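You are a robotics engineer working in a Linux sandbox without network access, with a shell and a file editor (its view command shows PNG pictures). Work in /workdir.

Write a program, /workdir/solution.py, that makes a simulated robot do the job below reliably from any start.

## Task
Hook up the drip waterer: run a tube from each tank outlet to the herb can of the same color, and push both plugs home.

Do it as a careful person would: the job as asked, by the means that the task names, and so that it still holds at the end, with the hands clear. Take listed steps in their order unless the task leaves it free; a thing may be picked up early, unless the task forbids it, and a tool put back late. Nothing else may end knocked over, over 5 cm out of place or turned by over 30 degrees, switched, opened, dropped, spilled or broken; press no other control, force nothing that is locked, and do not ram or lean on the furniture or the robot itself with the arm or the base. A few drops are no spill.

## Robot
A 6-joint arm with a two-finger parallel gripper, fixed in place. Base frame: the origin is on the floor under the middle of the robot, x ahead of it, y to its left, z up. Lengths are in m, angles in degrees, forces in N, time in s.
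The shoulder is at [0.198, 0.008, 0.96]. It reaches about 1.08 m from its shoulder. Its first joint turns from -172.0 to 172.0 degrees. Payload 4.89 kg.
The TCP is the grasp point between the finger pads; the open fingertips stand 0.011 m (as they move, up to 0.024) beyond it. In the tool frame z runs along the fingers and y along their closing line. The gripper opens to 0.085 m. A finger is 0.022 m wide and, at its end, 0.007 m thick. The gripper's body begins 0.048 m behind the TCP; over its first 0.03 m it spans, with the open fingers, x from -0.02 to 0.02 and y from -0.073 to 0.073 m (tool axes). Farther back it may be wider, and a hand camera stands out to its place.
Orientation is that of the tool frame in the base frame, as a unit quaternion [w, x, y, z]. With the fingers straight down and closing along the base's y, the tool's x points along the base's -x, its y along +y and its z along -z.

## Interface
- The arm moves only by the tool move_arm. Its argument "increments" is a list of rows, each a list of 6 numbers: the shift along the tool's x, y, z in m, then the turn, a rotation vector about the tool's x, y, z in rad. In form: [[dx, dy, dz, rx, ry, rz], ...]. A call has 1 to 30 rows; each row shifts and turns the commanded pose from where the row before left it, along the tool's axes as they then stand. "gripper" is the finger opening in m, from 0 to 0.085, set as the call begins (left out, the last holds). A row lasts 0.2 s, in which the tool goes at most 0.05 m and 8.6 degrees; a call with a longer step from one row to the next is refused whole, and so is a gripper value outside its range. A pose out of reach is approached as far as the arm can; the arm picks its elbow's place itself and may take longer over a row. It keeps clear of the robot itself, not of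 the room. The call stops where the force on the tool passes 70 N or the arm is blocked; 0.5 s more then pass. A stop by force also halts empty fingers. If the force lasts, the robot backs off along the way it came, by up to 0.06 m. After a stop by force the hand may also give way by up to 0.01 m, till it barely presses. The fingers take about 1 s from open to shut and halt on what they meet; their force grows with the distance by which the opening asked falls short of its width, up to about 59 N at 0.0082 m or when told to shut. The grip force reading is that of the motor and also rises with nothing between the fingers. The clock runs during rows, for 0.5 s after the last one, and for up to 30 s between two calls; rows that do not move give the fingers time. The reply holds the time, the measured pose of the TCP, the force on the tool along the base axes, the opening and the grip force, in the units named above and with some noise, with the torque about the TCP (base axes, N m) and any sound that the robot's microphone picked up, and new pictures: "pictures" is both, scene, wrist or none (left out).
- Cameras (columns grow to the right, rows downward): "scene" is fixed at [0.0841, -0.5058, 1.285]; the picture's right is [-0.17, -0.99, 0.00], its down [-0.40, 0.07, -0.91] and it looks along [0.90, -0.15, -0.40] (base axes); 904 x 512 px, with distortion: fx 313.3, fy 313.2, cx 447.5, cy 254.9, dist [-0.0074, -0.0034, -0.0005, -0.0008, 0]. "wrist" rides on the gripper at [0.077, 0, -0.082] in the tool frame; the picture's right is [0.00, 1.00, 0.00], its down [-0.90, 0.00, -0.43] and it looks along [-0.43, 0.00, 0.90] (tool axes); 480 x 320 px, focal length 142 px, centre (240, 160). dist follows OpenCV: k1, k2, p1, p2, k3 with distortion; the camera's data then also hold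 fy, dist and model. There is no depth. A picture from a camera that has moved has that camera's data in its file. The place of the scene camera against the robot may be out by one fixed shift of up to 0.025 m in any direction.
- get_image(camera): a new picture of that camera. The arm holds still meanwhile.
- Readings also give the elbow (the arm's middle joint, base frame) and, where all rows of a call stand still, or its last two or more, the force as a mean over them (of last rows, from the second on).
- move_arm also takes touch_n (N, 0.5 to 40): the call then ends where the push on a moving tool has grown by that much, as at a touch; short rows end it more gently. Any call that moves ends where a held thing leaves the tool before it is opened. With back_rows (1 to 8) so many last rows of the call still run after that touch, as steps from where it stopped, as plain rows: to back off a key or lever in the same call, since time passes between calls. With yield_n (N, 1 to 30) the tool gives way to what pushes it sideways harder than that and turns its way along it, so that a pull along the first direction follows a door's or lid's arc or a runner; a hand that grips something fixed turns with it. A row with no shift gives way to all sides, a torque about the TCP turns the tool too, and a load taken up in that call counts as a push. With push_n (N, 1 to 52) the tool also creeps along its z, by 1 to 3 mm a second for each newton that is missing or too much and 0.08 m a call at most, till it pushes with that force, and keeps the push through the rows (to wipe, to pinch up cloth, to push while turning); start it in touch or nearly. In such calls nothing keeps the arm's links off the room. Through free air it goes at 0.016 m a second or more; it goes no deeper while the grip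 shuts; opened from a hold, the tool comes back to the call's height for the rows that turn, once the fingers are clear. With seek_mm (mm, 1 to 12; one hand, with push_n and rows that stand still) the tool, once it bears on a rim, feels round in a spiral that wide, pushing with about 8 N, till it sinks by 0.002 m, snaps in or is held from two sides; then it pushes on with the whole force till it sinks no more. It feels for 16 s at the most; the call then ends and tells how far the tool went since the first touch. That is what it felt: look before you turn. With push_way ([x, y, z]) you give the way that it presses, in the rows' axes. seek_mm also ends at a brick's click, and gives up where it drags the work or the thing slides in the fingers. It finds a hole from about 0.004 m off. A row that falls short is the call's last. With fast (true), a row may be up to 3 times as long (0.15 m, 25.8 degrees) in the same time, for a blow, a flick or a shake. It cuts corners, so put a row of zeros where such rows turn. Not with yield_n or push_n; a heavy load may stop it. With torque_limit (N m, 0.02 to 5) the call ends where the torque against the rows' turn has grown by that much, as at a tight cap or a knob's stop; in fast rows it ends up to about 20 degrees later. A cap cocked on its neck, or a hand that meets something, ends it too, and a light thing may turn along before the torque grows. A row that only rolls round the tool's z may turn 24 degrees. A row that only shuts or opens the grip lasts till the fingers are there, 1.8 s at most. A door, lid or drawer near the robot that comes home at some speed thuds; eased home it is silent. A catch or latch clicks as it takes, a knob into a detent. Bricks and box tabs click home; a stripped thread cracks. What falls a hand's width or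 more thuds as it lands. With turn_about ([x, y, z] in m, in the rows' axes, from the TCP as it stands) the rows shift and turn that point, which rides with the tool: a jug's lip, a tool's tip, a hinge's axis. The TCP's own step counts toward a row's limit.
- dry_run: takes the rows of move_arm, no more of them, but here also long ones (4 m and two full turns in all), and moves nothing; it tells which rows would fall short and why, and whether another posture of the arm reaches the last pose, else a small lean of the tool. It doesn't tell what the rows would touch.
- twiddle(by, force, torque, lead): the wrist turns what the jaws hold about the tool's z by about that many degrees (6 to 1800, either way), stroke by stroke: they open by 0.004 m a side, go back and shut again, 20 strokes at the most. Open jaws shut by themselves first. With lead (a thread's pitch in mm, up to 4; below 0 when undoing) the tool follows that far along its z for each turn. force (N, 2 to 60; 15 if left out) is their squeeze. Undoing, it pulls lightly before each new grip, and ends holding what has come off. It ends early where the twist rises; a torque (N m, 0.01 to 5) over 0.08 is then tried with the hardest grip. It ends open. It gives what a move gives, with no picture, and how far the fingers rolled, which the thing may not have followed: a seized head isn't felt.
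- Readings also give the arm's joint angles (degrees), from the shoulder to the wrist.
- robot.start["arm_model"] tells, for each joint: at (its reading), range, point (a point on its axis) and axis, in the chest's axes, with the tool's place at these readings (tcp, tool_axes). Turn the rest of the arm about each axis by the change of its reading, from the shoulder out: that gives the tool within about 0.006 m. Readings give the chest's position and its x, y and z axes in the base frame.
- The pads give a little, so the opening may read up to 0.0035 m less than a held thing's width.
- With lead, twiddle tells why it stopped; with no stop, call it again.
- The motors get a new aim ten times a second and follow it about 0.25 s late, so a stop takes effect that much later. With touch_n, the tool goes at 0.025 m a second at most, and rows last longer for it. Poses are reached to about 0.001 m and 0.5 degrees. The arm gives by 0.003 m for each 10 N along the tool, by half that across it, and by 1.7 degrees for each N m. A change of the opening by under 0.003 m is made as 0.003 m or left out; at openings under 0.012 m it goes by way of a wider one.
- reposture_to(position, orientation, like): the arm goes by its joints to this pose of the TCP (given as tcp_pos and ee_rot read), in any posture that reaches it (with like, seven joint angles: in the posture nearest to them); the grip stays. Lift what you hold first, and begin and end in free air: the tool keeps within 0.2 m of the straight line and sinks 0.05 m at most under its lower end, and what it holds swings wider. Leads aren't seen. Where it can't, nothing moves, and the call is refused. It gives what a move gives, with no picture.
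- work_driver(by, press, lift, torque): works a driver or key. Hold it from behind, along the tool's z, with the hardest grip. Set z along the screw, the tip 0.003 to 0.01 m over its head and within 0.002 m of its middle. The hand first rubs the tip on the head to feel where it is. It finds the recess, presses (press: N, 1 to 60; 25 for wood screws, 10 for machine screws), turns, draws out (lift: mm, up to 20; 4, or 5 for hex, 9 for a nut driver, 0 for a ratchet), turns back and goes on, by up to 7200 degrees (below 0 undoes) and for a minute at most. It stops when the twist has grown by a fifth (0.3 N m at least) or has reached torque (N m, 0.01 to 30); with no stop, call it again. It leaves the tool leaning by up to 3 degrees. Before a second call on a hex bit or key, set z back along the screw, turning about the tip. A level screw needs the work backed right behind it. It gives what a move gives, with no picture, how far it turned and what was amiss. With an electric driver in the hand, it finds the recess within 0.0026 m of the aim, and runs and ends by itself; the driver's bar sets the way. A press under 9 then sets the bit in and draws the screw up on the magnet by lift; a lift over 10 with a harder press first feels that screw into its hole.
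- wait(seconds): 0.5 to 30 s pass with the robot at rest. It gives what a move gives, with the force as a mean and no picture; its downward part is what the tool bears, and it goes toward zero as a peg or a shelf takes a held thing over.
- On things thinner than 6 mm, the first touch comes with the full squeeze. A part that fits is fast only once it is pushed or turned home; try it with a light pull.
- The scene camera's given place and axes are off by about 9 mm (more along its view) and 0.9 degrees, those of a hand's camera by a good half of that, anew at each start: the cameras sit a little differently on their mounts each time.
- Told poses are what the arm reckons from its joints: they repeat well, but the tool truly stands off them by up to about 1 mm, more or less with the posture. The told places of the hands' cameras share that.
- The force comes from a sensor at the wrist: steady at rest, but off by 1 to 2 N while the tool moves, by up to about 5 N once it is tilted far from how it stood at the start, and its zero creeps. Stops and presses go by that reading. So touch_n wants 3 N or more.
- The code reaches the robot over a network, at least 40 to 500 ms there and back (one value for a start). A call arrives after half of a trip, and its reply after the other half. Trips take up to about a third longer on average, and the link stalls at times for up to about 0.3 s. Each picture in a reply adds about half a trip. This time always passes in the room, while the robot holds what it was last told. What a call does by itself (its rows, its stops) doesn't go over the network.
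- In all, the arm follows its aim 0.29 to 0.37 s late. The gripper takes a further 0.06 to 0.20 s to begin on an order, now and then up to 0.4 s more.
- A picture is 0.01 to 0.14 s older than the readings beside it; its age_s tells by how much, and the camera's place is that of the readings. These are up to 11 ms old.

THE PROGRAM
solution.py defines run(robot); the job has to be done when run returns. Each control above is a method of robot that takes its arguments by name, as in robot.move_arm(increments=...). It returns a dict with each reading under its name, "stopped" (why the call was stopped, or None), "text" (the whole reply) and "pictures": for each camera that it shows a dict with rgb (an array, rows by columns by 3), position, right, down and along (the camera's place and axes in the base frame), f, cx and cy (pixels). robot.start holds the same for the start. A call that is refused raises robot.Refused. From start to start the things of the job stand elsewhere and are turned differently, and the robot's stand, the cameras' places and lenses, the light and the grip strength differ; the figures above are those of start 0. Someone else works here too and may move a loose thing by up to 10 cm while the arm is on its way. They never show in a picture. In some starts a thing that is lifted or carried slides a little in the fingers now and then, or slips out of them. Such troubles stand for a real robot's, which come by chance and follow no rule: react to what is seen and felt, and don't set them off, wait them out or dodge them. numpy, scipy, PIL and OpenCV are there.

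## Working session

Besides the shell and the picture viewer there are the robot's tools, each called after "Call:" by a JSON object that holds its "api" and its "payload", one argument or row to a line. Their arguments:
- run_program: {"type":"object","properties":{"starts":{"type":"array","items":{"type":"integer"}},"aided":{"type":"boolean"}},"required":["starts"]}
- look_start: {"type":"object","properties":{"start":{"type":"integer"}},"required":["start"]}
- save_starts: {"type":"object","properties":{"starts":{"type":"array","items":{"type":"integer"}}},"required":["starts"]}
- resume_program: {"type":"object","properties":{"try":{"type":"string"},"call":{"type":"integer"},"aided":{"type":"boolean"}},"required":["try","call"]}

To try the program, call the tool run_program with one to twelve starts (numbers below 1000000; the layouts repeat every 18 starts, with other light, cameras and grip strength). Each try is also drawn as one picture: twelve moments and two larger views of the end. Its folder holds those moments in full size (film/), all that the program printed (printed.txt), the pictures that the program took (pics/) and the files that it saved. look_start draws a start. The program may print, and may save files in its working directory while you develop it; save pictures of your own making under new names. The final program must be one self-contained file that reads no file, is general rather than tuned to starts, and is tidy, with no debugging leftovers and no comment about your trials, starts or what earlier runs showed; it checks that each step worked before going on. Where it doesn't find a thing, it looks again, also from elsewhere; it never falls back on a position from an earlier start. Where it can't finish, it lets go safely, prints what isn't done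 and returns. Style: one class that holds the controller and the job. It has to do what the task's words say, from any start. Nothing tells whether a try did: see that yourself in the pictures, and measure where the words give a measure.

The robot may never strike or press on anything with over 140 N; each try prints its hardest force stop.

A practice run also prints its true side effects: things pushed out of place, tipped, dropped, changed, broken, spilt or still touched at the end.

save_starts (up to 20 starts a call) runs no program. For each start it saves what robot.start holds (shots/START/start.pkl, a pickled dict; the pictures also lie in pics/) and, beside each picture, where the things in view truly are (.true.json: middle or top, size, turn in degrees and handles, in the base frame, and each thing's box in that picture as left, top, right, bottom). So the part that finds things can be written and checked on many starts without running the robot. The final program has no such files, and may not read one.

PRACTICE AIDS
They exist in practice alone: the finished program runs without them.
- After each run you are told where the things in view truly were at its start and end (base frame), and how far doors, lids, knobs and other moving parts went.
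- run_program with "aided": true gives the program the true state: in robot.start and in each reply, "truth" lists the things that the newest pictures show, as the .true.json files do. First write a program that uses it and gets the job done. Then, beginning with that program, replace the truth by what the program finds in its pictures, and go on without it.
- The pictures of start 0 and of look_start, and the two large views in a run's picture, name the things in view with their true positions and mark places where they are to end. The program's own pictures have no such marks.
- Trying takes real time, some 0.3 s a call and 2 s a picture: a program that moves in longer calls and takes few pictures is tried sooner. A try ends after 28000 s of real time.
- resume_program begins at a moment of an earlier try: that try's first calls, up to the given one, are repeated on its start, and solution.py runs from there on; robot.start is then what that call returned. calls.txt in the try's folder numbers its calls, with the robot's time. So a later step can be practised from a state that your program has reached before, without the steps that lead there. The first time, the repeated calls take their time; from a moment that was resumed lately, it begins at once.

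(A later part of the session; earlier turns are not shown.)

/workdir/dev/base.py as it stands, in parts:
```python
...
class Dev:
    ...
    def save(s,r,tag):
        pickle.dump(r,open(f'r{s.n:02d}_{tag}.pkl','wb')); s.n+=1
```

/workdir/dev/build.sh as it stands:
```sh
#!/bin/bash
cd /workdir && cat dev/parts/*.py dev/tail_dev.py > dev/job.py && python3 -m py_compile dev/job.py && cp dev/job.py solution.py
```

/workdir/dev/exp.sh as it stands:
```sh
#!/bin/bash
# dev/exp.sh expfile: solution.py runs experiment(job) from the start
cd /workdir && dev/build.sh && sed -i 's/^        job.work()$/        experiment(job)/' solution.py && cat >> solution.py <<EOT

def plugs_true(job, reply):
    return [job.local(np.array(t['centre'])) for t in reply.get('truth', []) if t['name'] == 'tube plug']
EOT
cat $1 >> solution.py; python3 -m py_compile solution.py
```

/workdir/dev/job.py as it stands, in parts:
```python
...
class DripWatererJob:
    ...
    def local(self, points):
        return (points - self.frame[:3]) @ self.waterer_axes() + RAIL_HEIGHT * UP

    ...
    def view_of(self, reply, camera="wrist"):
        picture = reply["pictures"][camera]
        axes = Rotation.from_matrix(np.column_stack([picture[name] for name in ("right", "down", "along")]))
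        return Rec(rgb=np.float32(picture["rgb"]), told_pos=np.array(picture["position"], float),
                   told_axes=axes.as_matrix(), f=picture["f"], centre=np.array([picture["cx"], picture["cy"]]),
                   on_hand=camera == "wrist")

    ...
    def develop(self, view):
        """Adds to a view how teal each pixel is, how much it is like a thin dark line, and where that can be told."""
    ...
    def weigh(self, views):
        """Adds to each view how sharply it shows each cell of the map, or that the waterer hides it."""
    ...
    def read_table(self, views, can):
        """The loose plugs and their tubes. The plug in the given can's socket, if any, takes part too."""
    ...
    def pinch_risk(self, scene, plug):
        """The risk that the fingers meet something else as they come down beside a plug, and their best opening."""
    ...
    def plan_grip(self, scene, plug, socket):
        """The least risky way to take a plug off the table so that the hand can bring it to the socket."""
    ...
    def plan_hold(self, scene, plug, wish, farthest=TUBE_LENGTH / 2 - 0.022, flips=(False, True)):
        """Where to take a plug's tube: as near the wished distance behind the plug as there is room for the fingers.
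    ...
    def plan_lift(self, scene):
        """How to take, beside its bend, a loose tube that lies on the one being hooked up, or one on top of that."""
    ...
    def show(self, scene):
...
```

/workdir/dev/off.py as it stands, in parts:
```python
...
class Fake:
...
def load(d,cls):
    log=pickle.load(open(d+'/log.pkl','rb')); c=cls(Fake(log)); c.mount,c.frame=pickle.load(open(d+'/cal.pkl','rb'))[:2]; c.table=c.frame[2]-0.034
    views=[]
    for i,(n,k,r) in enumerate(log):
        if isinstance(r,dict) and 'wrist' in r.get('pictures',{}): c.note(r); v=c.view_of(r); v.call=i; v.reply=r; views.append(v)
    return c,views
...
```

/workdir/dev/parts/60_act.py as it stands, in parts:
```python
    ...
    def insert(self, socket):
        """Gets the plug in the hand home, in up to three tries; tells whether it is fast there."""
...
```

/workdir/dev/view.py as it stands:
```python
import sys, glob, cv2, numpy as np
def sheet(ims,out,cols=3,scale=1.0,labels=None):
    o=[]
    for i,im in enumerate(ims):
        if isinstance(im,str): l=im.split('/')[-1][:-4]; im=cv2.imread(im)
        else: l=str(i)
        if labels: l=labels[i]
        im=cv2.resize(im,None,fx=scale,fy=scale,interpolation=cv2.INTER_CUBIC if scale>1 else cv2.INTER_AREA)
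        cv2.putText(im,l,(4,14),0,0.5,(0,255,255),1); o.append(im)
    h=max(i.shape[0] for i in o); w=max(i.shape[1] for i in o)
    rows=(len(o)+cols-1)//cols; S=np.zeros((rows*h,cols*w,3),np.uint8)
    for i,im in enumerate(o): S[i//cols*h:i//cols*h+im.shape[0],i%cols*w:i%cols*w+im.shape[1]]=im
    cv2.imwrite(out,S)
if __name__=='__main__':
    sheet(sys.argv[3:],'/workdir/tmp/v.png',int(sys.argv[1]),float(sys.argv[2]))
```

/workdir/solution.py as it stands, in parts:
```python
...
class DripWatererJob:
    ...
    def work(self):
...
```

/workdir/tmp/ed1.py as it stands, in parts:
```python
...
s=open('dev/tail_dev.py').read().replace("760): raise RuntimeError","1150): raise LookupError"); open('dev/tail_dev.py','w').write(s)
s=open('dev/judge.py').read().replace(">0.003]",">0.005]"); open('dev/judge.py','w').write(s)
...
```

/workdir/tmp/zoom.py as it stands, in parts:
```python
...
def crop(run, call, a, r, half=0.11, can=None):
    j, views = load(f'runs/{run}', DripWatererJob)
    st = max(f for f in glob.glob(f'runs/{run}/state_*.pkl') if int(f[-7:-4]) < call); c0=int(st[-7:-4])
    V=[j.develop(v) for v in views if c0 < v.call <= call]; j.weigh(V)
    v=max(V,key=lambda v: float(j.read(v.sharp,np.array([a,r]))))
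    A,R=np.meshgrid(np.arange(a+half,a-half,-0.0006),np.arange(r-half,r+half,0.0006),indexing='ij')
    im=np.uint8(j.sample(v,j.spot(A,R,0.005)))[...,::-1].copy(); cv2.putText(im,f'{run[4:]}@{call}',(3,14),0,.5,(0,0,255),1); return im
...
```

```bash
cd /workdir; python3 - <<'E'
import glob
from PIL import Image, ImageDraw
runs=sorted(glob.glob('runs/055_*'))
W,H=480,230
M=Image.new('RGB',(W*3,H*4))
for k,d in enumerate(runs):
    p=sorted(glob.glob(d+'/pics/*wrist.png'),key=lambda s:int(s.split('/')[-1].split('_')[0]))[-3]
    im=Image.open(p).rotate(180).crop((0,70,480,300)); ImageDraw.Draw(im).text((4,4),d[-4:],fill=(255,0,0))
    M.paste(im,(k%3*W,k//3*H))
M.save('tmp/v.png')
E
cat runs/055_*/printed.txt | sort | uniq -c
```

```text
     12 All tubes are hooked up.
```

View /workdir/tmp/v.png

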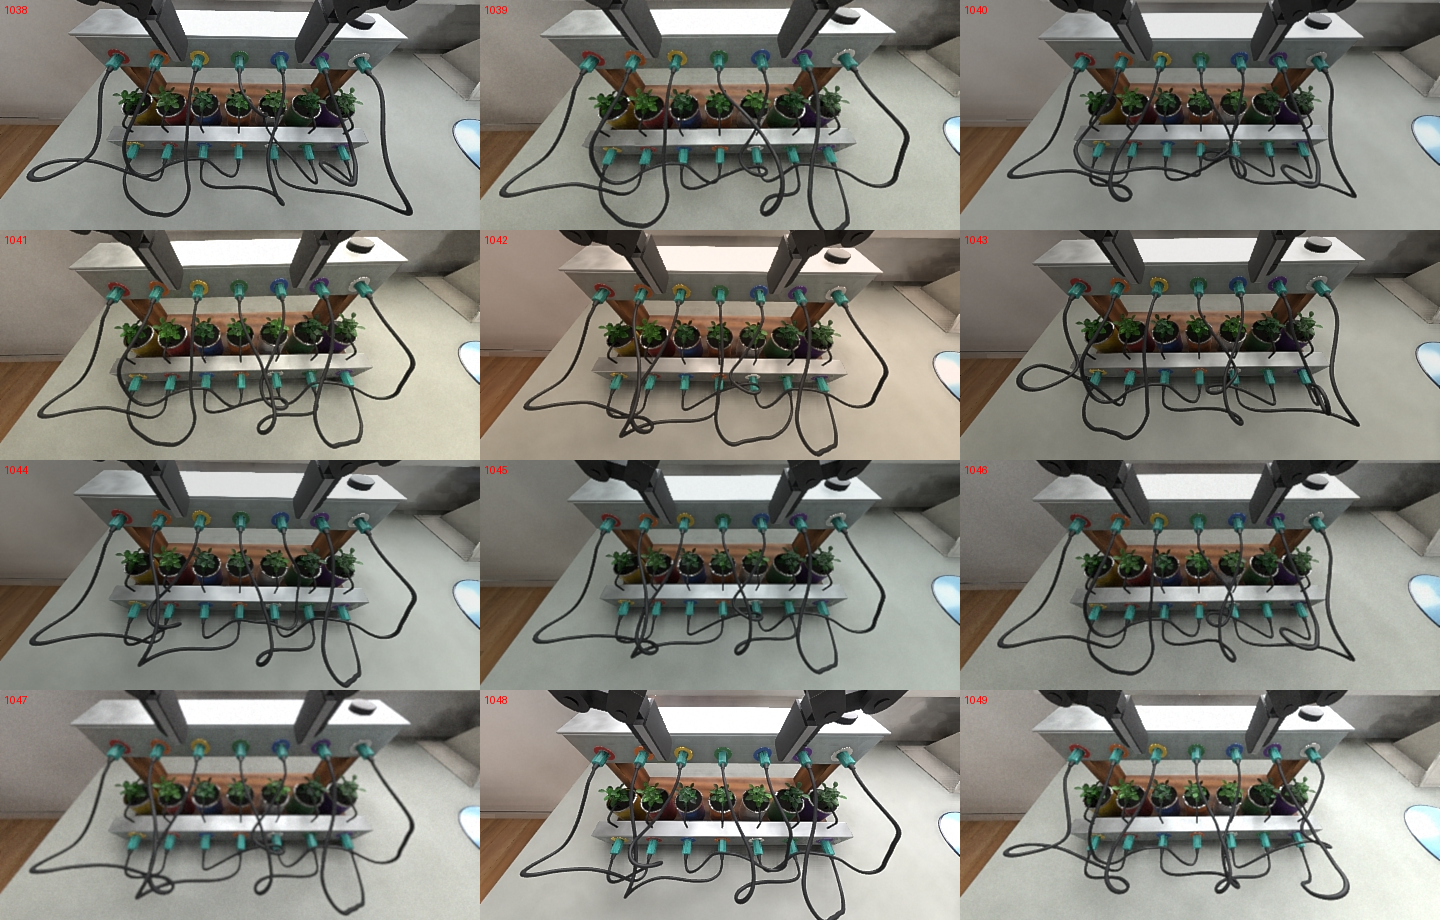

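Call:
{"api": "run_program", "payload": {
  "starts": [1050,1051,1052,1053,1054,1055],
  "aided": false
}}

```text
start 1050: the program ran to its end; ended at 1691 s after 508 calls; force stops 0; side effects: none; picture: runs/056_start1050/film.png
truly, at the start (base frame, m): drip tube middle [0.69, -0.241, 0.743]; tube plug middle [0.783, -0.295, 0.747], turned -131.0 degrees; tube plug middle [0.757, -0.325, 0.747], turned -131.0 degrees; drip tube middle [0.557, -0.264, 0.743]; tube plug middle [0.625, -0.347, 0.747], turned -151.0 degrees; tube plug middle [0.59, -0.366, 0.747], turned -151.0 degrees; drip tube middle [0.497, -0.344, 0.743]; tube plug middle [0.577, -0.415, 0.747], turned -142.0 degrees; tube plug middle [0.546, -0.439, 0.747], turned -142.0 degrees; drip tube middle [0.436, -0.405, 0.743]; tube plug middle [0.508, -0.484, 0.747], turned -149.0 degrees; tube plug middle [0.474, -0.505, 0.747], turned -149.0 degrees; drip tube middle [0.325, -0.416, 0.743]; tube plug middle [0.386, -0.504, 0.747], turned -156.0 degrees; tube plug middle [0.349, -0.52, 0.747], turned -156.0 degrees; drip tube middle [0.304, -0.515, 0.743]
truly, at the end (base frame, m): drip tube middle [0.564, -0.415, 0.842]; tube plug middle [0.622, -0.538, 0.898], turned -135.0 degrees; tube plug middle [0.641, -0.377, 0.774], turned -134.0 degrees; drip tube middle [0.475, -0.505, 0.841]; tube plug middle [0.531, -0.628, 0.898], turned -136.0 degrees; tube plug middle [0.551, -0.467, 0.774], turned -134.0 degrees; drip tube middle [0.568, -0.433, 0.835]; tube plug middle [0.667, -0.492, 0.898], turned -135.0 degrees; tube plug middle [0.506, -0.512, 0.774], turned -135.0 degrees; drip tube middle [0.396, -0.609, 0.835]; tube plug middle [0.441, -0.719, 0.898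], turned -136.0 degrees; tube plug middle [0.46, -0.558, 0.774], turned -134.0 degrees; drip tube middle [0.624, -0.373, 0.847]; tube plug middle [0.596, -0.422, 0.774], turned -136.0 degrees; tube plug middle [0.712, -0.447, 0.898], turned -134.0 degrees; drip tube middle [0.449, -0.528, 0.846]
All tubes are hooked up.

start 1051: the program ran to its end; ended at 2155 s after 797 calls; force stops 0; side effects: none; picture: runs/056_start1051/film.png
truly, at the start (base frame, m): drip tube middle [0.528, -0.038, 0.743]; tube plug middle [0.627, -0.079, 0.747], turned -124.0 degrees; tube plug middle [0.605, -0.113, 0.747], turned -124.0 degrees; drip tube middle [0.539, -0.203, 0.743]; tube plug middle [0.643, -0.175, 0.747], turned -85.0 degrees; tube plug middle [0.646, -0.215, 0.747], turned -85.0 degrees; drip tube middle [0.484, -0.294, 0.743]; tube plug middle [0.573, -0.234, 0.747], turned -67.0 degrees; tube plug middle [0.589, -0.271, 0.747], turned -67.0 degrees; drip tube middle [0.474, -0.38, 0.744]; tube plug middle [0.568, -0.333, 0.747], turned -74.0 degrees; tube plug middle [0.58, -0.362, 0.748], turned -71.0 degrees; drip tube middle [0.519, -0.415, 0.744]; tube plug middle [0.628, -0.435, 0.747], turned -108.0 degrees; tube plug middle [0.605, -0.474, 0.747], turned -111.0 degrees; drip tube middle [0.542, -0.56, 0.743]
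truly, at the end (base frame, m): drip tube middle [0.643, -0.246, 0.84]; tube plug middle [0.77, -0.291, 0.898], turned -91.0 degrees; tube plug middle [0.67, -0.163, 0.774], turned -89.0 degrees; drip tube middle [0.658, -0.171, 0.838]; tube plug middle [0.67, -0.227, 0.774], turned -90.0 degrees; tube plug middle [0.77, -0.163, 0.898], turned -89.0 degrees; drip tube middle [0.672, -0.348, 0.824]; tube plug middle [0.67, -0.291, 0.774], turned -90.0 degrees; tube plug middle [0.769, -0.419, 0.898], turned -90.0 degrees; drip tube middle [0.661, -0.499, 0.837]; tube plug middle [0.77, -0.547, 0.898], turned -91.0 degrees; tube plug middle [0.67, -0.419, 0.774], turned -89.0 degrees; drip tube middle [0.641, -0.274, 0.843]; tube plug middle [0.67, -0.355, 0.774], turned -91.0 degrees; tube plug middle [0.77, -0.227, 0.898], turned -90.0 degrees; drip tube middle [0.636, -0.501, 0.853]
All tubes are hooked up.

start 1052: the program ran to its end; ended at 1547 s after 500 calls; force stops 0; side effects: none; picture: runs/056_start1052/film.png
truly, at the start (base frame, m): drip tube middle [0.611, 0.136, 0.743]; tube plug middle [0.718, 0.121, 0.747], turned -109.0 degrees; tube plug middle [0.705, 0.083, 0.747], turned -109.0 degrees; drip tube middle [0.528, 0.048, 0.743]; tube plug middle [0.635, 0.046, 0.747], turned -101.0 degrees; tube plug middle [0.628, 0.007, 0.747], turned -101.0 degrees; drip tube middle [0.53, -0.095, 0.743]; tube plug middle [0.628, -0.052, 0.747], turned -77.0 degrees; tube plug middle [0.638, -0.091, 0.747], turned -77.0 degrees; drip tube middle [0.592, -0.175, 0.743]; tube plug middle [0.694, -0.14, 0.747], turned -82.0 degrees; tube plug middle [0.699, -0.18, 0.747], turned -82.0 degrees; drip tube middle [0.567, -0.239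, 0.743]; tube plug middle [0.674, -0.237, 0.747], turned -100.0 degrees; tube plug middle [0.667, -0.277, 0.747], turned -100.0 degrees; drip tube middle [0.666, -0.408, 0.743]
truly, at the end (base frame, m): drip tube middle [0.701, -0.043, 0.841]; tube plug middle [0.82, -0.091, 0.898], turned -91.0 degrees; tube plug middle [0.72, 0.037, 0.774], turned -89.0 degrees; drip tube middle [0.703, 0.033, 0.839]; tube plug middle [0.82, 0.037, 0.898], turned -90.0 degrees; tube plug middle [0.72, -0.027, 0.774], turned -90.0 degrees; drip tube middle [0.684, -0.287, 0.839]; tube plug middle [0.82, -0.283, 0.898], turned -91.0 degrees; tube plug middle [0.72, -0.347, 0.774], turned -90.0 degrees; drip tube middle [0.723, -0.193, 0.816]; tube plug middle [0.72, -0.091, 0.774], turned -89.0 degrees; tube plug middle [0.82, -0.219, 0.898], turned -90.0 degrees; drip tube middle [0.694, -0.078, 0.843]; tube plug middle [0.72, -0.155, 0.774], turned -91.0 degrees; tube plug middle [0.82, -0.027, 0.898], turned -89.0 degrees; drip tube middle [0.718, -0.192, 0.825]
All tubes are hooked up.

start 1053: the program ran to its end; ended at 1646 s after 555 calls; force stops 0; side effects: none; picture: runs/056_start1053/film.png
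truly, at the start (base frame, m): drip tube middle [0.032, 0.841, 0.743]; tube plug middle [0.134, 0.874, 0.747], turned -83.0 degrees; tube plug middle [0.139, 0.834, 0.747], turned -83.0 degrees; drip tube middle [0.102, 0.694, 0.743]; tube plug middle [0.186, 0.76, 0.747], turned -63.0 degrees; tube plug middle [0.205, 0.725, 0.747], turned -63.0 degrees; drip tube middle [0.148, 0.628, 0.743]; tube plug middle [0.237, 0.688, 0.747], turned -67.0 degrees; tube plug middle [0.253, 0.651, 0.747], turned -67.0 degrees; drip tube middle [0.256, 0.568, 0.743]; tube plug middle [0.325, 0.65, 0.747], turned -51.0 degrees; tube plug middle [0.351, 0.62, 0.747], turned -51.0 degrees; drip tube middle [0.311, 0.478, 0.743]; tube plug middle [0.385, 0.556, 0.747], turned -54.0 degrees; tube plug middle [0.409, 0.523, 0.747], turned -54.0 degrees; drip tube middle [0.421, 0.417, 0.743]
truly, at the end (base frame, m): drip tube middle [0.277, 0.715, 0.839]; tube plug middle [0.397, 0.763, 0.898], turned -46.0 degrees; tube plug middle [0.236, 0.782, 0.774], turned -44.0 degrees; drip tube middle [0.223, 0.771, 0.838]; tube plug middle [0.306, 0.853, 0.898], turned -45.0 degrees; tube plug middle [0.281, 0.737, 0.774], turned -45.0 degrees; drip tube middle [0.375, 0.596, 0.831]; tube plug middle [0.442, 0.717, 0.898], turned -45.0 degrees; tube plug middle [0.462, 0.556, 0.774], turned -46.0 degrees; drip tube middle [0.442, 0.529, 0.839]; tube plug middle [0.532, 0.627, 0.898], turned -46.0 degrees; tube plug middle [0.507, 0.511, 0.774], turned -45.0 degrees; drip tube middle [0.387, 0.613, 0.835]; tube plug middle [0.326, 0.692, 0.774], turned -45.0 degrees; tube plug middle [0.487, 0.672, 0.898], turned -45.0 degrees; drip tube middle [0.294, 0.685, 0.84]
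All tubes are hooked up.

start 1054: the program ran to its end; ended at 1758 s after 570 calls; force stops 0; side effects: none; picture: runs/056_start1054/film.png
truly, at the start (base frame, m): drip tube middle [0.535, 0.448, 0.743]; tube plug middle [0.636, 0.483, 0.747], turned -81.0 degrees; tube plug middle [0.642, 0.444, 0.747], turned -81.0 degrees; drip tube middle [0.528, 0.373, 0.743]; tube plug middle [0.631, 0.404, 0.747], turned -84.0 degrees; tube plug middle [0.635, 0.364, 0.747], turned -84.0 degrees; drip tube middle [0.547, 0.264, 0.744]; tube plug middle [0.638, 0.323, 0.748], turned -68.0 degrees; tube plug middle [0.654, 0.281, 0.748], turned -68.0 degrees; drip tube middle [0.588, 0.254, 0.745]; tube plug middle [0.696, 0.232, 0.747], turned -113.0 degrees; tube plug middle [0.668, 0.18, 0.747], turned -122.0 degrees; drip tube middle [0.556, 0.169, 0.743]; tube plug middle [0.654, 0.126, 0.747], turned -125.0 degrees; tube plug middle [0.631, 0.093, 0.747], turned -125.0 degrees; drip tube middle [0.527, -0.015, 0.743]
truly, at the end (base frame, m): drip tube middle [0.707, 0.397, 0.831]; tube plug middle [0.82, 0.387, 0.898], turned -90.0 degrees; tube plug middle [0.72, 0.323, 0.774], turned -91.0 degrees; drip tube middle [0.692, 0.176, 0.842]; tube plug middle [0.82, 0.131, 0.898], turned -90.0 degrees; tube plug middle [0.72, 0.259, 0.774], turned -89.0 degrees; drip tube middle [0.711, 0.276, 0.836]; tube plug middle [0.72, 0.195, 0.774], turned -91.0 degrees; tube plug middle [0.82, 0.323, 0.898], turned -89.0 degrees; drip tube middle [0.694, 0.304, 0.848]; tube plug middle [0.72, 0.387, 0.774], turned 91.0 degrees; tube plug middle [0.82, 0.259, 0.898], turned 89.0 degrees; drip tube middle [0.692, 0.049, 0.842]; tube plug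 middle [0.82, 0.003, 0.898], turned -90.0 degrees; tube plug middle [0.72, 0.131, 0.774], turned -89.0 degrees; drip tube middle [0.71, 0.147, 0.836]
All tubes are hooked up.

start 1055: the program ran to its end; ended at 1353 s after 503 calls; force stops 0; side effects: none; picture: runs/056_start1055/film.png
truly, at the start (base frame, m): drip tube middle [0.659, 0.286, 0.743]; tube plug middle [0.743, 0.353, 0.747], turned -62.0 degrees; tube plug middle [0.762, 0.317, 0.747], turned -62.0 degrees; drip tube middle [0.583, 0.174, 0.743]; tube plug middle [0.687, 0.201, 0.747], turned -86.0 degrees; tube plug middle [0.69, 0.162, 0.747], turned -86.0 degrees; drip tube middle [0.566, 0.093, 0.743]; tube plug middle [0.672, 0.112, 0.747], turned -91.0 degrees; tube plug middle [0.671, 0.072, 0.747], turned -91.0 degrees; drip tube middle [0.597, -0.029, 0.743]; tube plug middle [0.701, 0.0, 0.747], turned -85.0 degrees; tube plug middle [0.704, -0.04, 0.747], turned -85.0 degrees; drip tube middle [0.565, -0.095, 0.743]; tube plug middle [0.671, -0.084, 0.747], turned -94.0 degrees; tube plug middle [0.668, -0.124, 0.747], turned -94.0 degrees; drip tube middle [0.574, -0.179, 0.743]
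truly, at the end (base frame, m): drip tube middle [0.692, 0.105, 0.841]; tube plug middle [0.82, 0.059, 0.898], turned -90.0 degrees; tube plug middle [0.72, 0.187, 0.774], turned -89.0 degrees; drip tube middle [0.701, 0.188, 0.838]; tube plug middle [0.82, 0.187, 0.898], turned -90.0 degrees; tube plug middle [0.72, 0.123, 0.774], turned -91.0 degrees; drip tube middle [0.711, -0.022, 0.835]; tube plug middle [0.82, -0.069, 0.898], turned -91.0 degrees; tube plug middle [0.72, 0.059, 0.774], turned -89.0 degrees; drip tube middle [0.684, -0.138, 0.84]; tube plug middle [0.82, -0.133, 0.898], turned -89.0 degrees; tube plug middle [0.72, -0.197, 0.774], turned -91.0 degrees; drip tube middle [0.691, 0.075, 0.845]; tube plug middle [0.72, -0.005, 0.774], turned -91.0 degrees; tube plug middle [0.82, 0.123, 0.898], turned -90.0 degrees; drip tube middle [0.706, -0.169, 0.836]
All tubes are hooked up.
```

```bash
cd /workdir; python3 - <<'E'
import glob
from PIL import Image, ImageDraw
runs=sorted(glob.glob('runs/056_*'))
W,H=480,230
M=Image.new('RGB',(W*3,H*2))
for k,d in enumerate(runs):
    p=sorted(glob.glob(d+'/pics/*wrist.png'),key=lambda s:int(s.split('/')[-1].split('_')[0]))[-3]
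    im=Image.open(p).rotate(180).crop((0,70,480,300)); ImageDraw.Draw(im).text((4,4),d[-4:],fill=(255,0,0))
    M.paste(im,(k%3*W,k//3*H))
M.save('tmp/v.png')
E
ls runs/056_start1051; ls runs/056_start1051/pics/*wrist.png | wc -l; cat dev/looks.py | head -40
```

```text
calls.txt
film
film.png
pics
printed.txt
solution.py
304
# collects the table looks of runs into tmp/looks/*.pkl
import sys,glob,re,pickle,os; sys.path.insert(0,'/workdir/dev')
import numpy as np
os.makedirs('/workdir/tmp/looks',exist_ok=True)
for d in sys.argv[1:]:
    log=pickle.load(open(d+'/log.pkl','rb')); cal=pickle.load(open(d+'/cal.pkl','rb'))
    L=open(d+'/out.txt').read().split('\n'); filled=set(); last=None; cur=None; seen=0
    for i,l in enumerate(L):
        m=re.match(r'\[(\d+)\]  before (\d+)',l)
        if m: cur=int(m[2])
        if 'push' in l and 'snap' in l: filled.add(cur)
        m=re.match(r'\[(\d+)\] look',l)
        if not m: continue
        n=int(m[1]); f=re.search(r'FINISH (\d)',L[i+1]); key=(len(filled),)
        seen=seen+1 if key==last else 0; last=key
        if seen>2: continue
        pickle.dump(dict(start=log[0][2],cal=cal,replies=[log[k][2] for k in range(n-3,n+1)],socket=int(f[1]) if f else None,filled=set(filled)),open(f'/workdir/tmp/looks/{os.path.basename(d)}_{n:03d}.pkl','wb'))
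```

View /workdir/tmp/v.png

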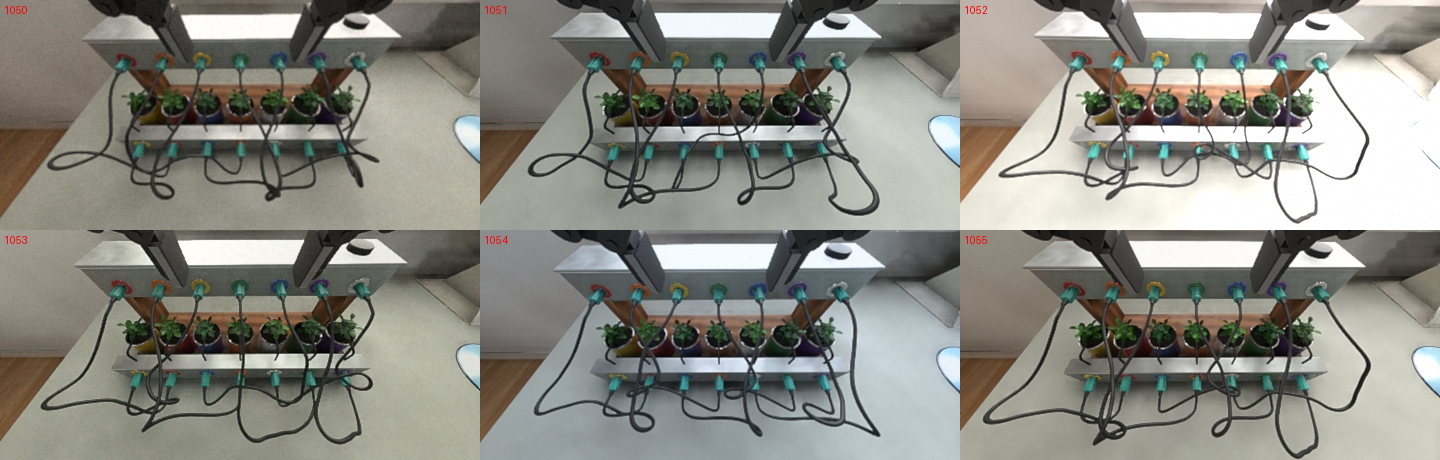

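View /workdir/runs/056_start1051/film.png

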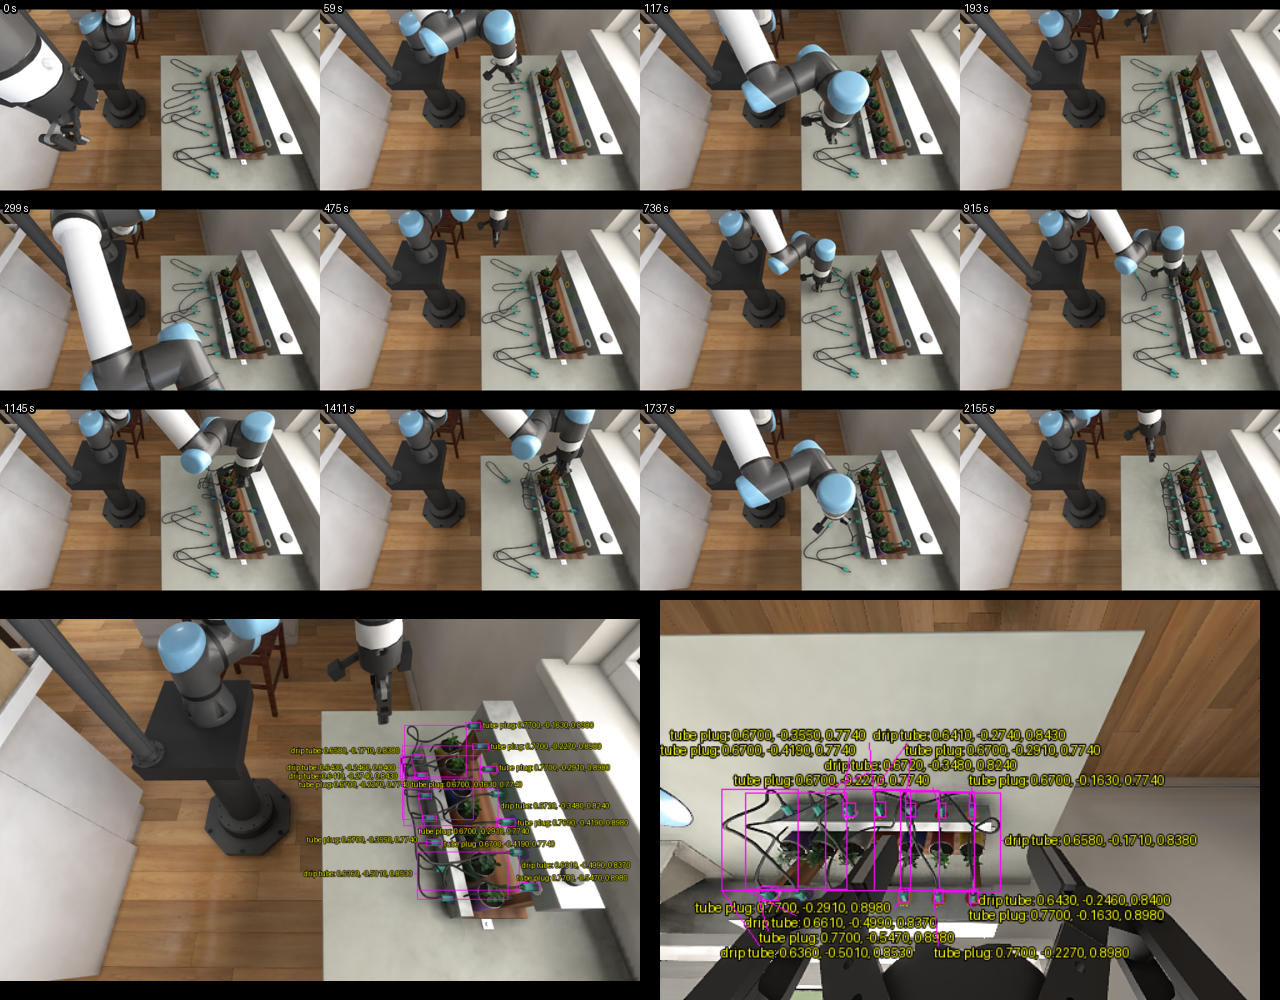

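```bash
cd /workdir; cat > tmp/x5.py <<'E'


def experiment(job):
    job.max_calls = 340
    job.work()
E
dev/exp.sh tmp/x5.py; tail -30 solution.py | head -22
```

```text
import pickle, time, traceback


class Logged:
    def __init__(s, robot):
        s.robot = robot; s.start = robot.start; s.Refused = robot.Refused; s.log = [('start', {}, robot.start)]

    def __getattr__(s, name):
        def call(**kw):
            r = getattr(s.robot, name)(**kw); s.log.append((name, kw, r)); return r
        return call


def run(robot):
    L = Logged(robot)
    job = DripWatererJob(L)
    try:
        experiment(job)
    except Exception:
        job.say(traceback.format_exc().replace("\n", " | ")); print(traceback.format_exc()[-300:])
    finally:
        pickle.dump(L.log, open('log.pkl', 'wb')); pickle.dump((job.mount, job.frame), open('cal.pkl', 'wb'))
```

Call:
{"api": "run_program", "payload": {
  "starts": [1051],
  "aided": true
}}

```text
start 1051: the program ran to its end; ended at 944 s after 352 calls; force stops 0; side effects: none; picture: runs/057_start1051/film.png
truly, at the start (base frame, m): drip tube middle [0.528, -0.038, 0.743]; tube plug middle [0.627, -0.079, 0.747], turned -124.0 degrees; tube plug middle [0.605, -0.113, 0.747], turned -124.0 degrees; drip tube middle [0.539, -0.203, 0.743]; tube plug middle [0.643, -0.175, 0.747], turned -85.0 degrees; tube plug middle [0.646, -0.215, 0.747], turned -85.0 degrees; drip tube middle [0.484, -0.294, 0.743]; tube plug middle [0.573, -0.234, 0.747], turned -67.0 degrees; tube plug middle [0.589, -0.271, 0.747], turned -67.0 degrees; drip tube middle [0.474, -0.38, 0.744]; tube plug middle [0.568, -0.333, 0.747], turned -74.0 degrees; tube plug middle [0.58, -0.362, 0.748], turned -71.0 degrees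; drip tube middle [0.519, -0.415, 0.744]; tube plug middle [0.628, -0.435, 0.747], turned -108.0 degrees; tube plug middle [0.605, -0.474, 0.747], turned -111.0 degrees; drip tube middle [0.542, -0.56, 0.743]
truly, at the end (base frame, m): drip tube middle [0.654, -0.157, 0.833]; tube plug middle [0.77, -0.163, 0.898], turned -90.0 degrees; tube plug middle [0.67, -0.227, 0.774], turned -91.0 degrees; drip tube middle [0.642, -0.5, 0.843]; tube plug middle [0.77, -0.547, 0.898], turned -90.0 degrees; tube plug middle [0.67, -0.419, 0.774], turned -90.0 degrees; drip tube middle [0.662, -0.373, 0.835]; tube plug middle [0.77, -0.419, 0.898], turned -91.0 degrees; tube plug middle [0.67, -0.291, 0.774], turned -89.0 degrees; drip tube middle [0.554, -0.039, 0.753]; tube plug middle [0.67, -0.163, 0.773], turned 91.0 degrees; drip tube middle [0.646, -0.272, 0.837]; tube plug middle [0.669, -0.355, 0.774], turned -91.0 degrees; tube plug middle [0.77, -0.227, 0.898], turned -90.0 degrees; drip tube middle [0.542, -0.56, 0.743]; tube plug middle [0.643, -0.525, 0.747], turned -80.0 degrees
Stopped: too many calls
Not done: cans [1, 6, 7], counted from the left, are not hooked up.
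```

```bash
cd /workdir; cp keep/final_v10.py solution.py; head -30 runs/057_start1051/out.txt | cut -c1-170; ls runs/056_start1051/pics | head -8; cat runs/056_start1051/pics/020_wrist.json | tr -d ' \n' | cut -c1-600; echo; cat dev/off.py | head -40; sed -n '/def look_over_table/,/^    # /p' dev/parts/40_table.py; cat dev/parts/20_camera.py
```

```text
[2] heap 0.748 0.9232 26
[3] row [ 0.677 -0.35   0.774] -0.0023 7
[13] adjust [10, 10, 4, 4, 9, 10, 4, 3, 5, 3] 0.1223 [  0.853   0.      1.16   -2.112 -14.03   -1.073] [ 0.68  -0.353  0.774 -0.     0.064  0.1    0.124]
[13] adjust [11, 10, 4, 4, 9, 11, 4, 3, 5, 3] 0.1239 [  0.831   0.041   1.207  -1.873 -14.094  -0.958] [ 0.68  -0.353  0.774 -0.     0.064  0.1    0.124]
[13] adjust [11, 10, 4, 4, 9, 11, 4, 3, 5, 3] 0.1239 [  0.832   0.034   1.209  -1.87  -14.097  -0.957] [ 0.68  -0.353  0.774 -0.     0.064  0.1    0.124]
[13] colours {0: 9, 1: 7, 2: 11, 3: 8, 4: 13, 5: 10, 6: 12} [[0.066 0.182 0.043 0.499 0.115 0.013 0.097] [2.137 1.508 1.203 0.547 5.697 1.645 1.212]]
[21] look 14 costs [12. 12. 10. 16. 14. 15. 18.] doubt [0.  0.  0.  0.4 0.  0.  0.4] top [0.006 0.008 0.007 0.008 0.007 0.006 0.007] under [((0.02), (0.07)), ((0.07), (0.
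[21] START 2 1.4736 under 0
[21] pick [-0.091 -0.084] 0.0075 [-24.  18.   0.] 0.03 0.0
[26]  gap 0.0148 [-0.66 -0.01  0.61]
[29]  before 2 0.0148 0.9305 -2.0 0.8
[32]   seek  it sank and bears again, or is held from  [-2.765  1.538  1.366] [0.0047, 0.0002, 0.0013]
[32]   push 0.5101 -2.7651 [-0.51 -0.25 -0.31] None 0.0148
[33]   push 12.0905 -2.5651 [-12.09   -1.306   1.72 ] None 0.0148
[34]   push 22.5802 -1.7652 [-22.58   -0.572   2.28 ] None 0.0148
[35]   push 31.2805 -0.7652 [-31.281  -1.369   3.39 ] None 0.0148
[36]   push 37.8502 0.3349 [-37.85   -0.536   2.66 ] None 0.0148
[37]   push 41.67 3.8349 [-41.67   -0.085   0.25 ] snap 0.0148
[41]   pushed snap
[50] look 13 costs [23. 12. 12. 15. 15. 16. 17.] doubt [0.  0.  0.  0.  0.4 0.  0.4] top [0.033 0.006 0.009 0.007 0.007 0.006 0.006] under [((0.02), (-0.05)), ((0.02), (-
[50] FINISH 2 [-0.096 -0.129] 0.0004 under 0
[50] pick [-0.096 -0.129] 0.0075 [-42.189  18.      0.   ] 0.03 1.5
[54] STOPPED [-0.096 -0.128  0.01  -0.736  0.314  0.   ] [ 0.2 -0.7  1.3] stopped in row 5: the force on the tool changed by as much a
[55]  gap 0.0148 [-0.65  0.25  2.02]
[58]  before 11 0.0148 0.8765 0.0 -0.8
[61]   seek  it sank and bears again, or is held from  [-4.679  2.01   2.864] [0.0052, -0.001, 0.0016]
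[61]   push 0.0301 -4.6788 [-0.03 -0.35 -0.16] None 0.0148
[62]   push 10.9805 -4.4787 [-10.981  -1.496   1.72 ] None 0.0148
[63]   push 20.7914 -3.5788 [-20.791  -3.712   1.21 ] None 0.0148
[64]   push 26.2608 -0.4788 [-26.261  -2.12    1.31 ] None 0.0148
000_scene.json
000_scene.png
000_wrist.json
000_wrist.png
001_wrist.json
001_wrist.png
002_wrist.json
002_wrist.png
{"position":[0.4446,-0.6419,0.9784],"right":[0.0008,1.0,0.0043],"down":[0.833,-0.0031,0.5534],"along":[0.5534,0.0031,-0.833],"f":141.9,"cx":240.0,"cy":160.0,"age_s":0.036}

import sys, pickle, glob, numpy as np, cv2
sys.path.insert(0,'/workdir/dev')
from view import sheet
class Fake:
    def __init__(s,log): s.start=log[0][2]; s.Refused=Exception
def load(d,cls):
    log=pickle.load(open(d+'/log.pkl','rb')); c=cls(Fake(log)); c.mount,c.frame=pickle.load(open(d+'/cal.pkl','rb'))[:2]; c.table=c.frame[2]-0.034
    views=[]
    for i,(n,k,r) in enumerate(log):
        if isinstance(r,dict) and 'wrist' in r.get('pictures',{}): c.note(r); v=c.view_of(r); v.call=i; v.reply=r; views.append(v)
    return c,views
def survey_dir(s): return f'/workdir/runs/{8 if s<9 else 9:03d}_start{s}'
    def look_over_table(self, can=None):
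        """Reads the table top; where a plug or its partner is missing, it looks again from elsewhere."""
        left, right = ([(0.06, side * 0.335, 0.17, 0)] if side in self.flanks else [] for side in (-1, 1))
        views = []
        for again in range(2 if self.puzzled else 4):
            views = views + self.sweep(CLOSER_STOPS) if again % 2 else self.sweep(left + TABLE_STOPS + right)
            scene = self.read_table(views, can)
            self.puzzled = sum(plug.partner is not None for plug in scene.loose) < 2 * SOCKETS - len(self.filled)
            if not self.puzzled:
                break
        self.flanks = {np.sign(plug.at[RIGHT]) for plug in scene.loose
                       if plug.at[AHEAD] > -0.03 and abs(plug.at[RIGHT]) > RAIL_HALF}
        return scene

    def measure_plug(self, view, middle, pitches):
        """Fits the outline of a plug that points ahead and should be at this place.

        Gives how well it fits, its pitch, and how far it is off across the line of sight, with that direction.
        """
        ahead, side = self.waterer_axes().T[:2]
        centre = self.spot(*middle)
        eye, _ = self.camera(view)
        distance = np.linalg.norm(centre - eye)
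        sight = (centre - eye) / distance
        across = np.cross(side, sight) / np.linalg.norm(np.cross(side, sight))
        side_on = np.cross(sight, across)
        cell = 0.0004
        patch = self.sample(view, centre + np.arange(-75, 76)[:, None, None] * cell * across
                            + np.arange(-45, 46)[None, :, None] * cell * side_on)
        grey = np.median((patch / np.maximum(patch.mean(-1, keepdims=True), 1))[:, np.r_[:20, -20:0]].reshape(-1, 3), 0)
        red, green, blue = np.moveaxis(patch[:, 22:-22] / np.float32(np.clip(grey, 0.85, 1.15)), -1, 0)
        chroma = np.minimum(green, blue) - red - 0.7 * np.abs(green - blue)
        teal = np.clip(chroma / max(np.percentile(chroma[:, 12:-12], 80), 10), 0, 1)
        rim = self.unit(np.arange(16) * np.pi / 8)
        fits = []
        for pitch in pitches:
            axis = ahead * np.cos(pitch) + UP * np.sin(pitch)
            outline = np.zeros((101, 39), np.float32)
            for ends, radius, paint in ((PLUG_BODY, PLUG_RADIUS + 0.0002, 1), ((-0.024, PLUG_BODY[0]), 0.004, 0)):
                points = np.concatenate([end * axis + radius * rim @ [side, np.cross(axis, side)] for end in ends])
                flat = np.c_[points @ side_on, points @ across] * (distance / (distance + points @ sight))[:, None]
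                hull = cv2.convexHull(np.int32(np.round((flat / cell + [19, 50]) * 16)))
                cv2.fillConvexPoly(outline, hull, paint, shift=4)
            match = cv2.matchTemplate(teal, cv2.GaussianBlur(outline, (0, 0), 1.8), cv2.TM_CCOEFF_NORMED).max(1)
            fits.append((match.max(), pitch, (np.argmax(match) - 25) * cell))
        score, pitch, offset = max(fits)
        return Rec(score=score, pitch=pitch, offset=offset, way=across @ self.waterer_axes())

    # Cameras

    def view_of(self, reply, camera="wrist"):
        picture = reply["pictures"][camera]
        axes = Rotation.from_matrix(np.column_stack([picture[name] for name in ("right", "down", "along")]))
        return Rec(rgb=np.float32(picture["rgb"]), told_pos=np.array(picture["position"], float),
                   told_axes=axes.as_matrix(), f=picture["f"], centre=np.array([picture["cx"], picture["cy"]]),
                   on_hand=camera == "wrist")

    def look_from(self, pos, axes):
        """The view from this tool pose. Where the robot is in its own way, the arm swings round first."""
        reply = self.move(pos, axes, rest=2, pictures="wrist")
        if self.fell_short:
            self.swing_toward(pos, axes)
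            reply = self.move(pos, axes, rest=2, pictures="wrist")
        return self.view_after(reply)

    def view_after(self, reply):
        if "wrist" not in reply.get("pictures", {}):
            reply = self.robot.get_image(camera="wrist")
        return self.view_of(reply)

    def camera(self, view, mount=None):
        """The camera's place and axes; those of the hand's camera are corrected for how it sits on its mount."""
        if not view.on_hand:
            return view.told_pos, view.told_axes
        mount = self.mount if mount is None else mount
        return view.told_pos + view.told_axes @ mount[:3], view.told_axes @ Rotation.from_rotvec(mount[3:6]).as_matrix()

    def project(self, view, points, mount=None):
        pos, axes = self.camera(view, mount)
        local = (points - pos) @ axes
        return view.centre + view.f * local[..., :2] / np.maximum(local[..., 2:], 1e-4)

    def on_level(self, view, pixels, height):
        """The points at this height that these pixels show."""
        pos, axes = self.camera(view)
        flat = (np.asarray(pixels, float) - view.centre) / view.f
        ray = np.concatenate([flat, np.ones_like(flat[..., :1])], -1) @ axes.T
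        return pos + ray * ((height - pos[2]) / np.minimum(ray[..., 2:], -1e-3))

    def sample(self, view, points, image=None):
        """What the picture, or an image made from it, shows at a grid of points."""
        pixels = np.float32(np.clip(self.project(view, points), -1e4, 1e4))
        return cv2.remap(view.rgb if image is None else image, pixels[..., 0], pixels[..., 1], cv2.INTER_LINEAR)
```

```bash
cd /workdir; cat > tmp/seq.py <<'E'
import sys,glob,json; sys.path.insert(0,'/workdir/dev')
from off import *; from job import *
log=pickle.load(open('runs/057_start1051/log.pkl','rb')); j=DripWatererJob(Fake(log))
st=pickle.load(open(sorted(glob.glob('runs/057_start1051/state_*'))[1],'rb')); j.__dict__.update(st)
d='runs/056_start1051/pics/'
out=[]
for f in sorted(glob.glob(d+'*_wrist.json'))[:175]:
    c=json.load(open(f)); p=j.local(np.array(c['position'])); out.append('%s:%d,%d,%d'%(f[-14:-11],*np.round(p*100)))
print(' '.join(out))
E
python3 tmp/seq.py
```

```text
000:-53,18,47 001:-8,-11,44 002:-16,3,44 004:-24,-2,25 005:-21,0,19 006:-16,-19,18 008:-11,-11,29 009:-12,-12,22 010:-12,11,22 012:-11,10,29 013:-16,18,18 014:-16,-7,16 016:-16,6,16 020:-24,29,24 021:-27,14,25 022:-24,0,24 024:-27,-15,25 025:-23,-29,24 026:-2,-34,27 031:-19,-4,11 039:-14,-7,11 060:-24,-29,24 062:-27,-15,24 063:-24,0,24 064:-27,14,25 066:-24,29,24 070:-11,33,24 071:-28,35,23 072:-25,21,19 074:-26,7,19 075:-25,-7,19 076:-25,-21,19 077:-28,-35,23 079:-10,-36,24 083:-24,-29,24 084:-26,-15,25 085:-24,0,24 086:-27,14,25 087:-24,29,24 091:-11,33,24 093:-28,35,23 094:-25,21,19 095:-26,7,19 096:-25,-7,19 097:-26,-21,19 099:-28,-35,23 100:-10,-36,24 104:-24,-29,24 105:-27,-15,25 106:-24,0,24 107:-27,14,25 108:-24,29,24 112:-11,33,24 113:-28,35,23 114:-25,21,19 116:-25,7,19 117:-25,-7,19 118:-26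,-21,19 119:-28,-35,23 120:-10,-36,24 124:-24,-29,24 125:-27,-15,25 126:-24,0,24 128:-27,14,24 129:-24,29,24 132:-11,33,24 134:-28,35,23 135:-25,21,19 136:-25,7,19 137:-25,-7,19 138:-25,-21,19 139:-28,-35,23 140:-9,-36,24 144:-24,-29,24 145:-27,-15,25 146:-24,0,24 148:-27,14,24 149:-24,29,24 152:-11,34,24 153:-28,35,23 155:-25,21,19 156:-25,7,19 157:-25,-7,19 158:-25,-21,19 159:-28,-35,23 160:-10,-36,24 164:-24,-29,24 165:-27,-15,25 166:-24,0,24 167:-27,14,25 168:-24,29,24 171:-11,33,24 173:-28,35,23 174:-25,21,19 175:-25,7,19 176:-25,-7,19 177:-26,-21,19 178:-28,-35,23 179:-10,-36,24 183:-24,-29,24 184:-27,-15,25 185:-24,0,24 186:-27,14,24 187:-24,29,24 190:-11,33,24 191:-28,35,23 193:-25,21,19 194:-26,7,19 195:-25,-7,19 196:-25,-21,19 197:-28,-35,23 198:-10,-36,24 202:-24,-29,24 203:-27,-15,25 204:-24,0,24 205:-27,14,25 206:-24,29,24 209:-11,33,24 210:-28,35,23 211:-25,21,19 213:-26,7,19 214:-25,-7,19 215:-26,-21,19 216:-28,-35,23 217:-9,-36,24 220:-24,-29,24 221:-27,-15,25 222:-24,0,24 224:-27,14,25 225:-24,29,24 228:-11,33,24 229:-28,35,23 230:-25,21,19 231:-25,7,19 232:-25,-7,19 233:-26,-21,19 234:-28,-35,23 236:-9,-36,24 239:-24,-29,24 240:-27,-15,25 241:-23,0,24 242:-27,14,25 243:-24,29,24 247:-11,33,24 248:-28,35,23 249:-25,21,19 250:-25,7,19 251:-25,-7,19 252:-25,-21,19 253:-28,-35,23 254:-9,-36,24 257:-24,-29,24 259:-27,-15,24 260:-24,0,24 261:-27,14,25 262:-24,29,24 265:-11,33,24 266:-28,35,23 267:-25,21,19 268:-26,7,19 269:-25,-7,19 270:-25,-21,19 271:-28,-35,23 273:-9,-36,24 277:-12,-7,14 297:-24,-29,24 298:-27,-15,25 299:-24,0,24 300:-27,14,25 301:-24,29,24 304:-8,-15,12 311:-14,-6,11 327:-24,-29,24 328:-27,-15,25 329:-24,0,24
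```

```bash
cd /workdir; cat dev/build.sh; cat dev/job.py | head -5; cat > tmp/seq2.py <<'E'
import sys,glob,json; sys.path.insert(0,'/workdir/dev')
from off import *; from job import *
from PIL import Image
log=pickle.load(open('runs/057_start1051/log.pkl','rb')); j=DripWatererJob(Fake(log))
st=pickle.load(open(sorted(glob.glob('runs/057_start1051/state_*'))[1],'rb')); j.__dict__.update(st)
print(j.filled)
d='runs/056_start1051/pics/'
def view(n):
    c=json.load(open(d+'%03d_wrist.json'%n)); c['rgb']=np.array(Image.open(d+'%03d_wrist.png'%n).convert('RGB'))
    v=j.develop(j.view_of({'pictures':{'wrist':c}})); return v
ims=[]
for ns in ([60,62,63,64,66],[104,105,106,107,108,112,113,114,116,117,118,119,120],[297,298,299,300,301]):
    V=[view(n) for n in ns]; j.weigh(V); j.strangers=[]
    sc=j.read_table(V,2); j.show(sc); ims.append(sc.picture)
    p=sc.seated.partner
    print(len(sc.loose),sum(q.partner is not None for q in sc.loose),p and (p.at,p.doubt,p.up),len(sc.seated.tube.lies_under))
    if p:
        print('lift',j.plan_lift(sc).risk,'grip',j.plan_grip(sc,p,11).risk,j.pinch_risk(sc,p),'hold',j.plan_hold(sc,p,0.015).risk,p.over_partner)
cv2.imwrite('tmp/v.png',np.vstack([im[40:290] for im in ims]))
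E
dev/build.sh; cp keep/final_v10.py solution.py; sed -n '/def sweep/,/def look_over_table/p' dev/parts/40_table.py | head -30; python3 tmp/seq2.py
```

```text
#!/bin/bash
cd /workdir && cat dev/parts/*.py dev/tail_dev.py > dev/job.py && python3 -m py_compile dev/job.py && cp dev/job.py solution.py
"""Hooks up the drip waterer: one tube from each herb can to the tank outlet of the same colour.

Places on the waterer are given as (ahead, right, up): from the table top under the middle of the cans' row of
sockets, as seen by someone who faces the sockets. A hand pose is (ahead, right, up, turn, tilt, roll): the middle and
heading of a plug between the fingertips, how far the hand leans back from it, and how far it is rolled about it.
    def sweep(self, stops):
        """Pictures of the table from these stops (ahead, right, up, tilt), beginning on the hand's side."""
        self.to_aisle(0.15)
        views = []
        for ahead, right, up, tilt in stops[::1 if self.pose[RIGHT] < 0 else -1]:
            pose = self.within_reach(np.array([ahead, right, up, 0, rad(tilt), 0]))
            if pose[AHEAD] < AISLE + 0.02 or abs(pose[RIGHT]) > RAIL_HALF + 0.085:
                way = [self.changed(end, ahead=AISLE) for end in (self.pose, pose) if end[AHEAD] > AISLE + 0.02]
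                reply = self.travel(*way, pose, step=0.04, rest=2, gripper=0.016, pictures="wrist")
                views.append(self.develop(self.view_after(reply)))
        self.to_aisle()
        return views

    def look_over_table(self, can=None):
{2}
13 12 None 0
13 12 None 0
13 12 None 0
```

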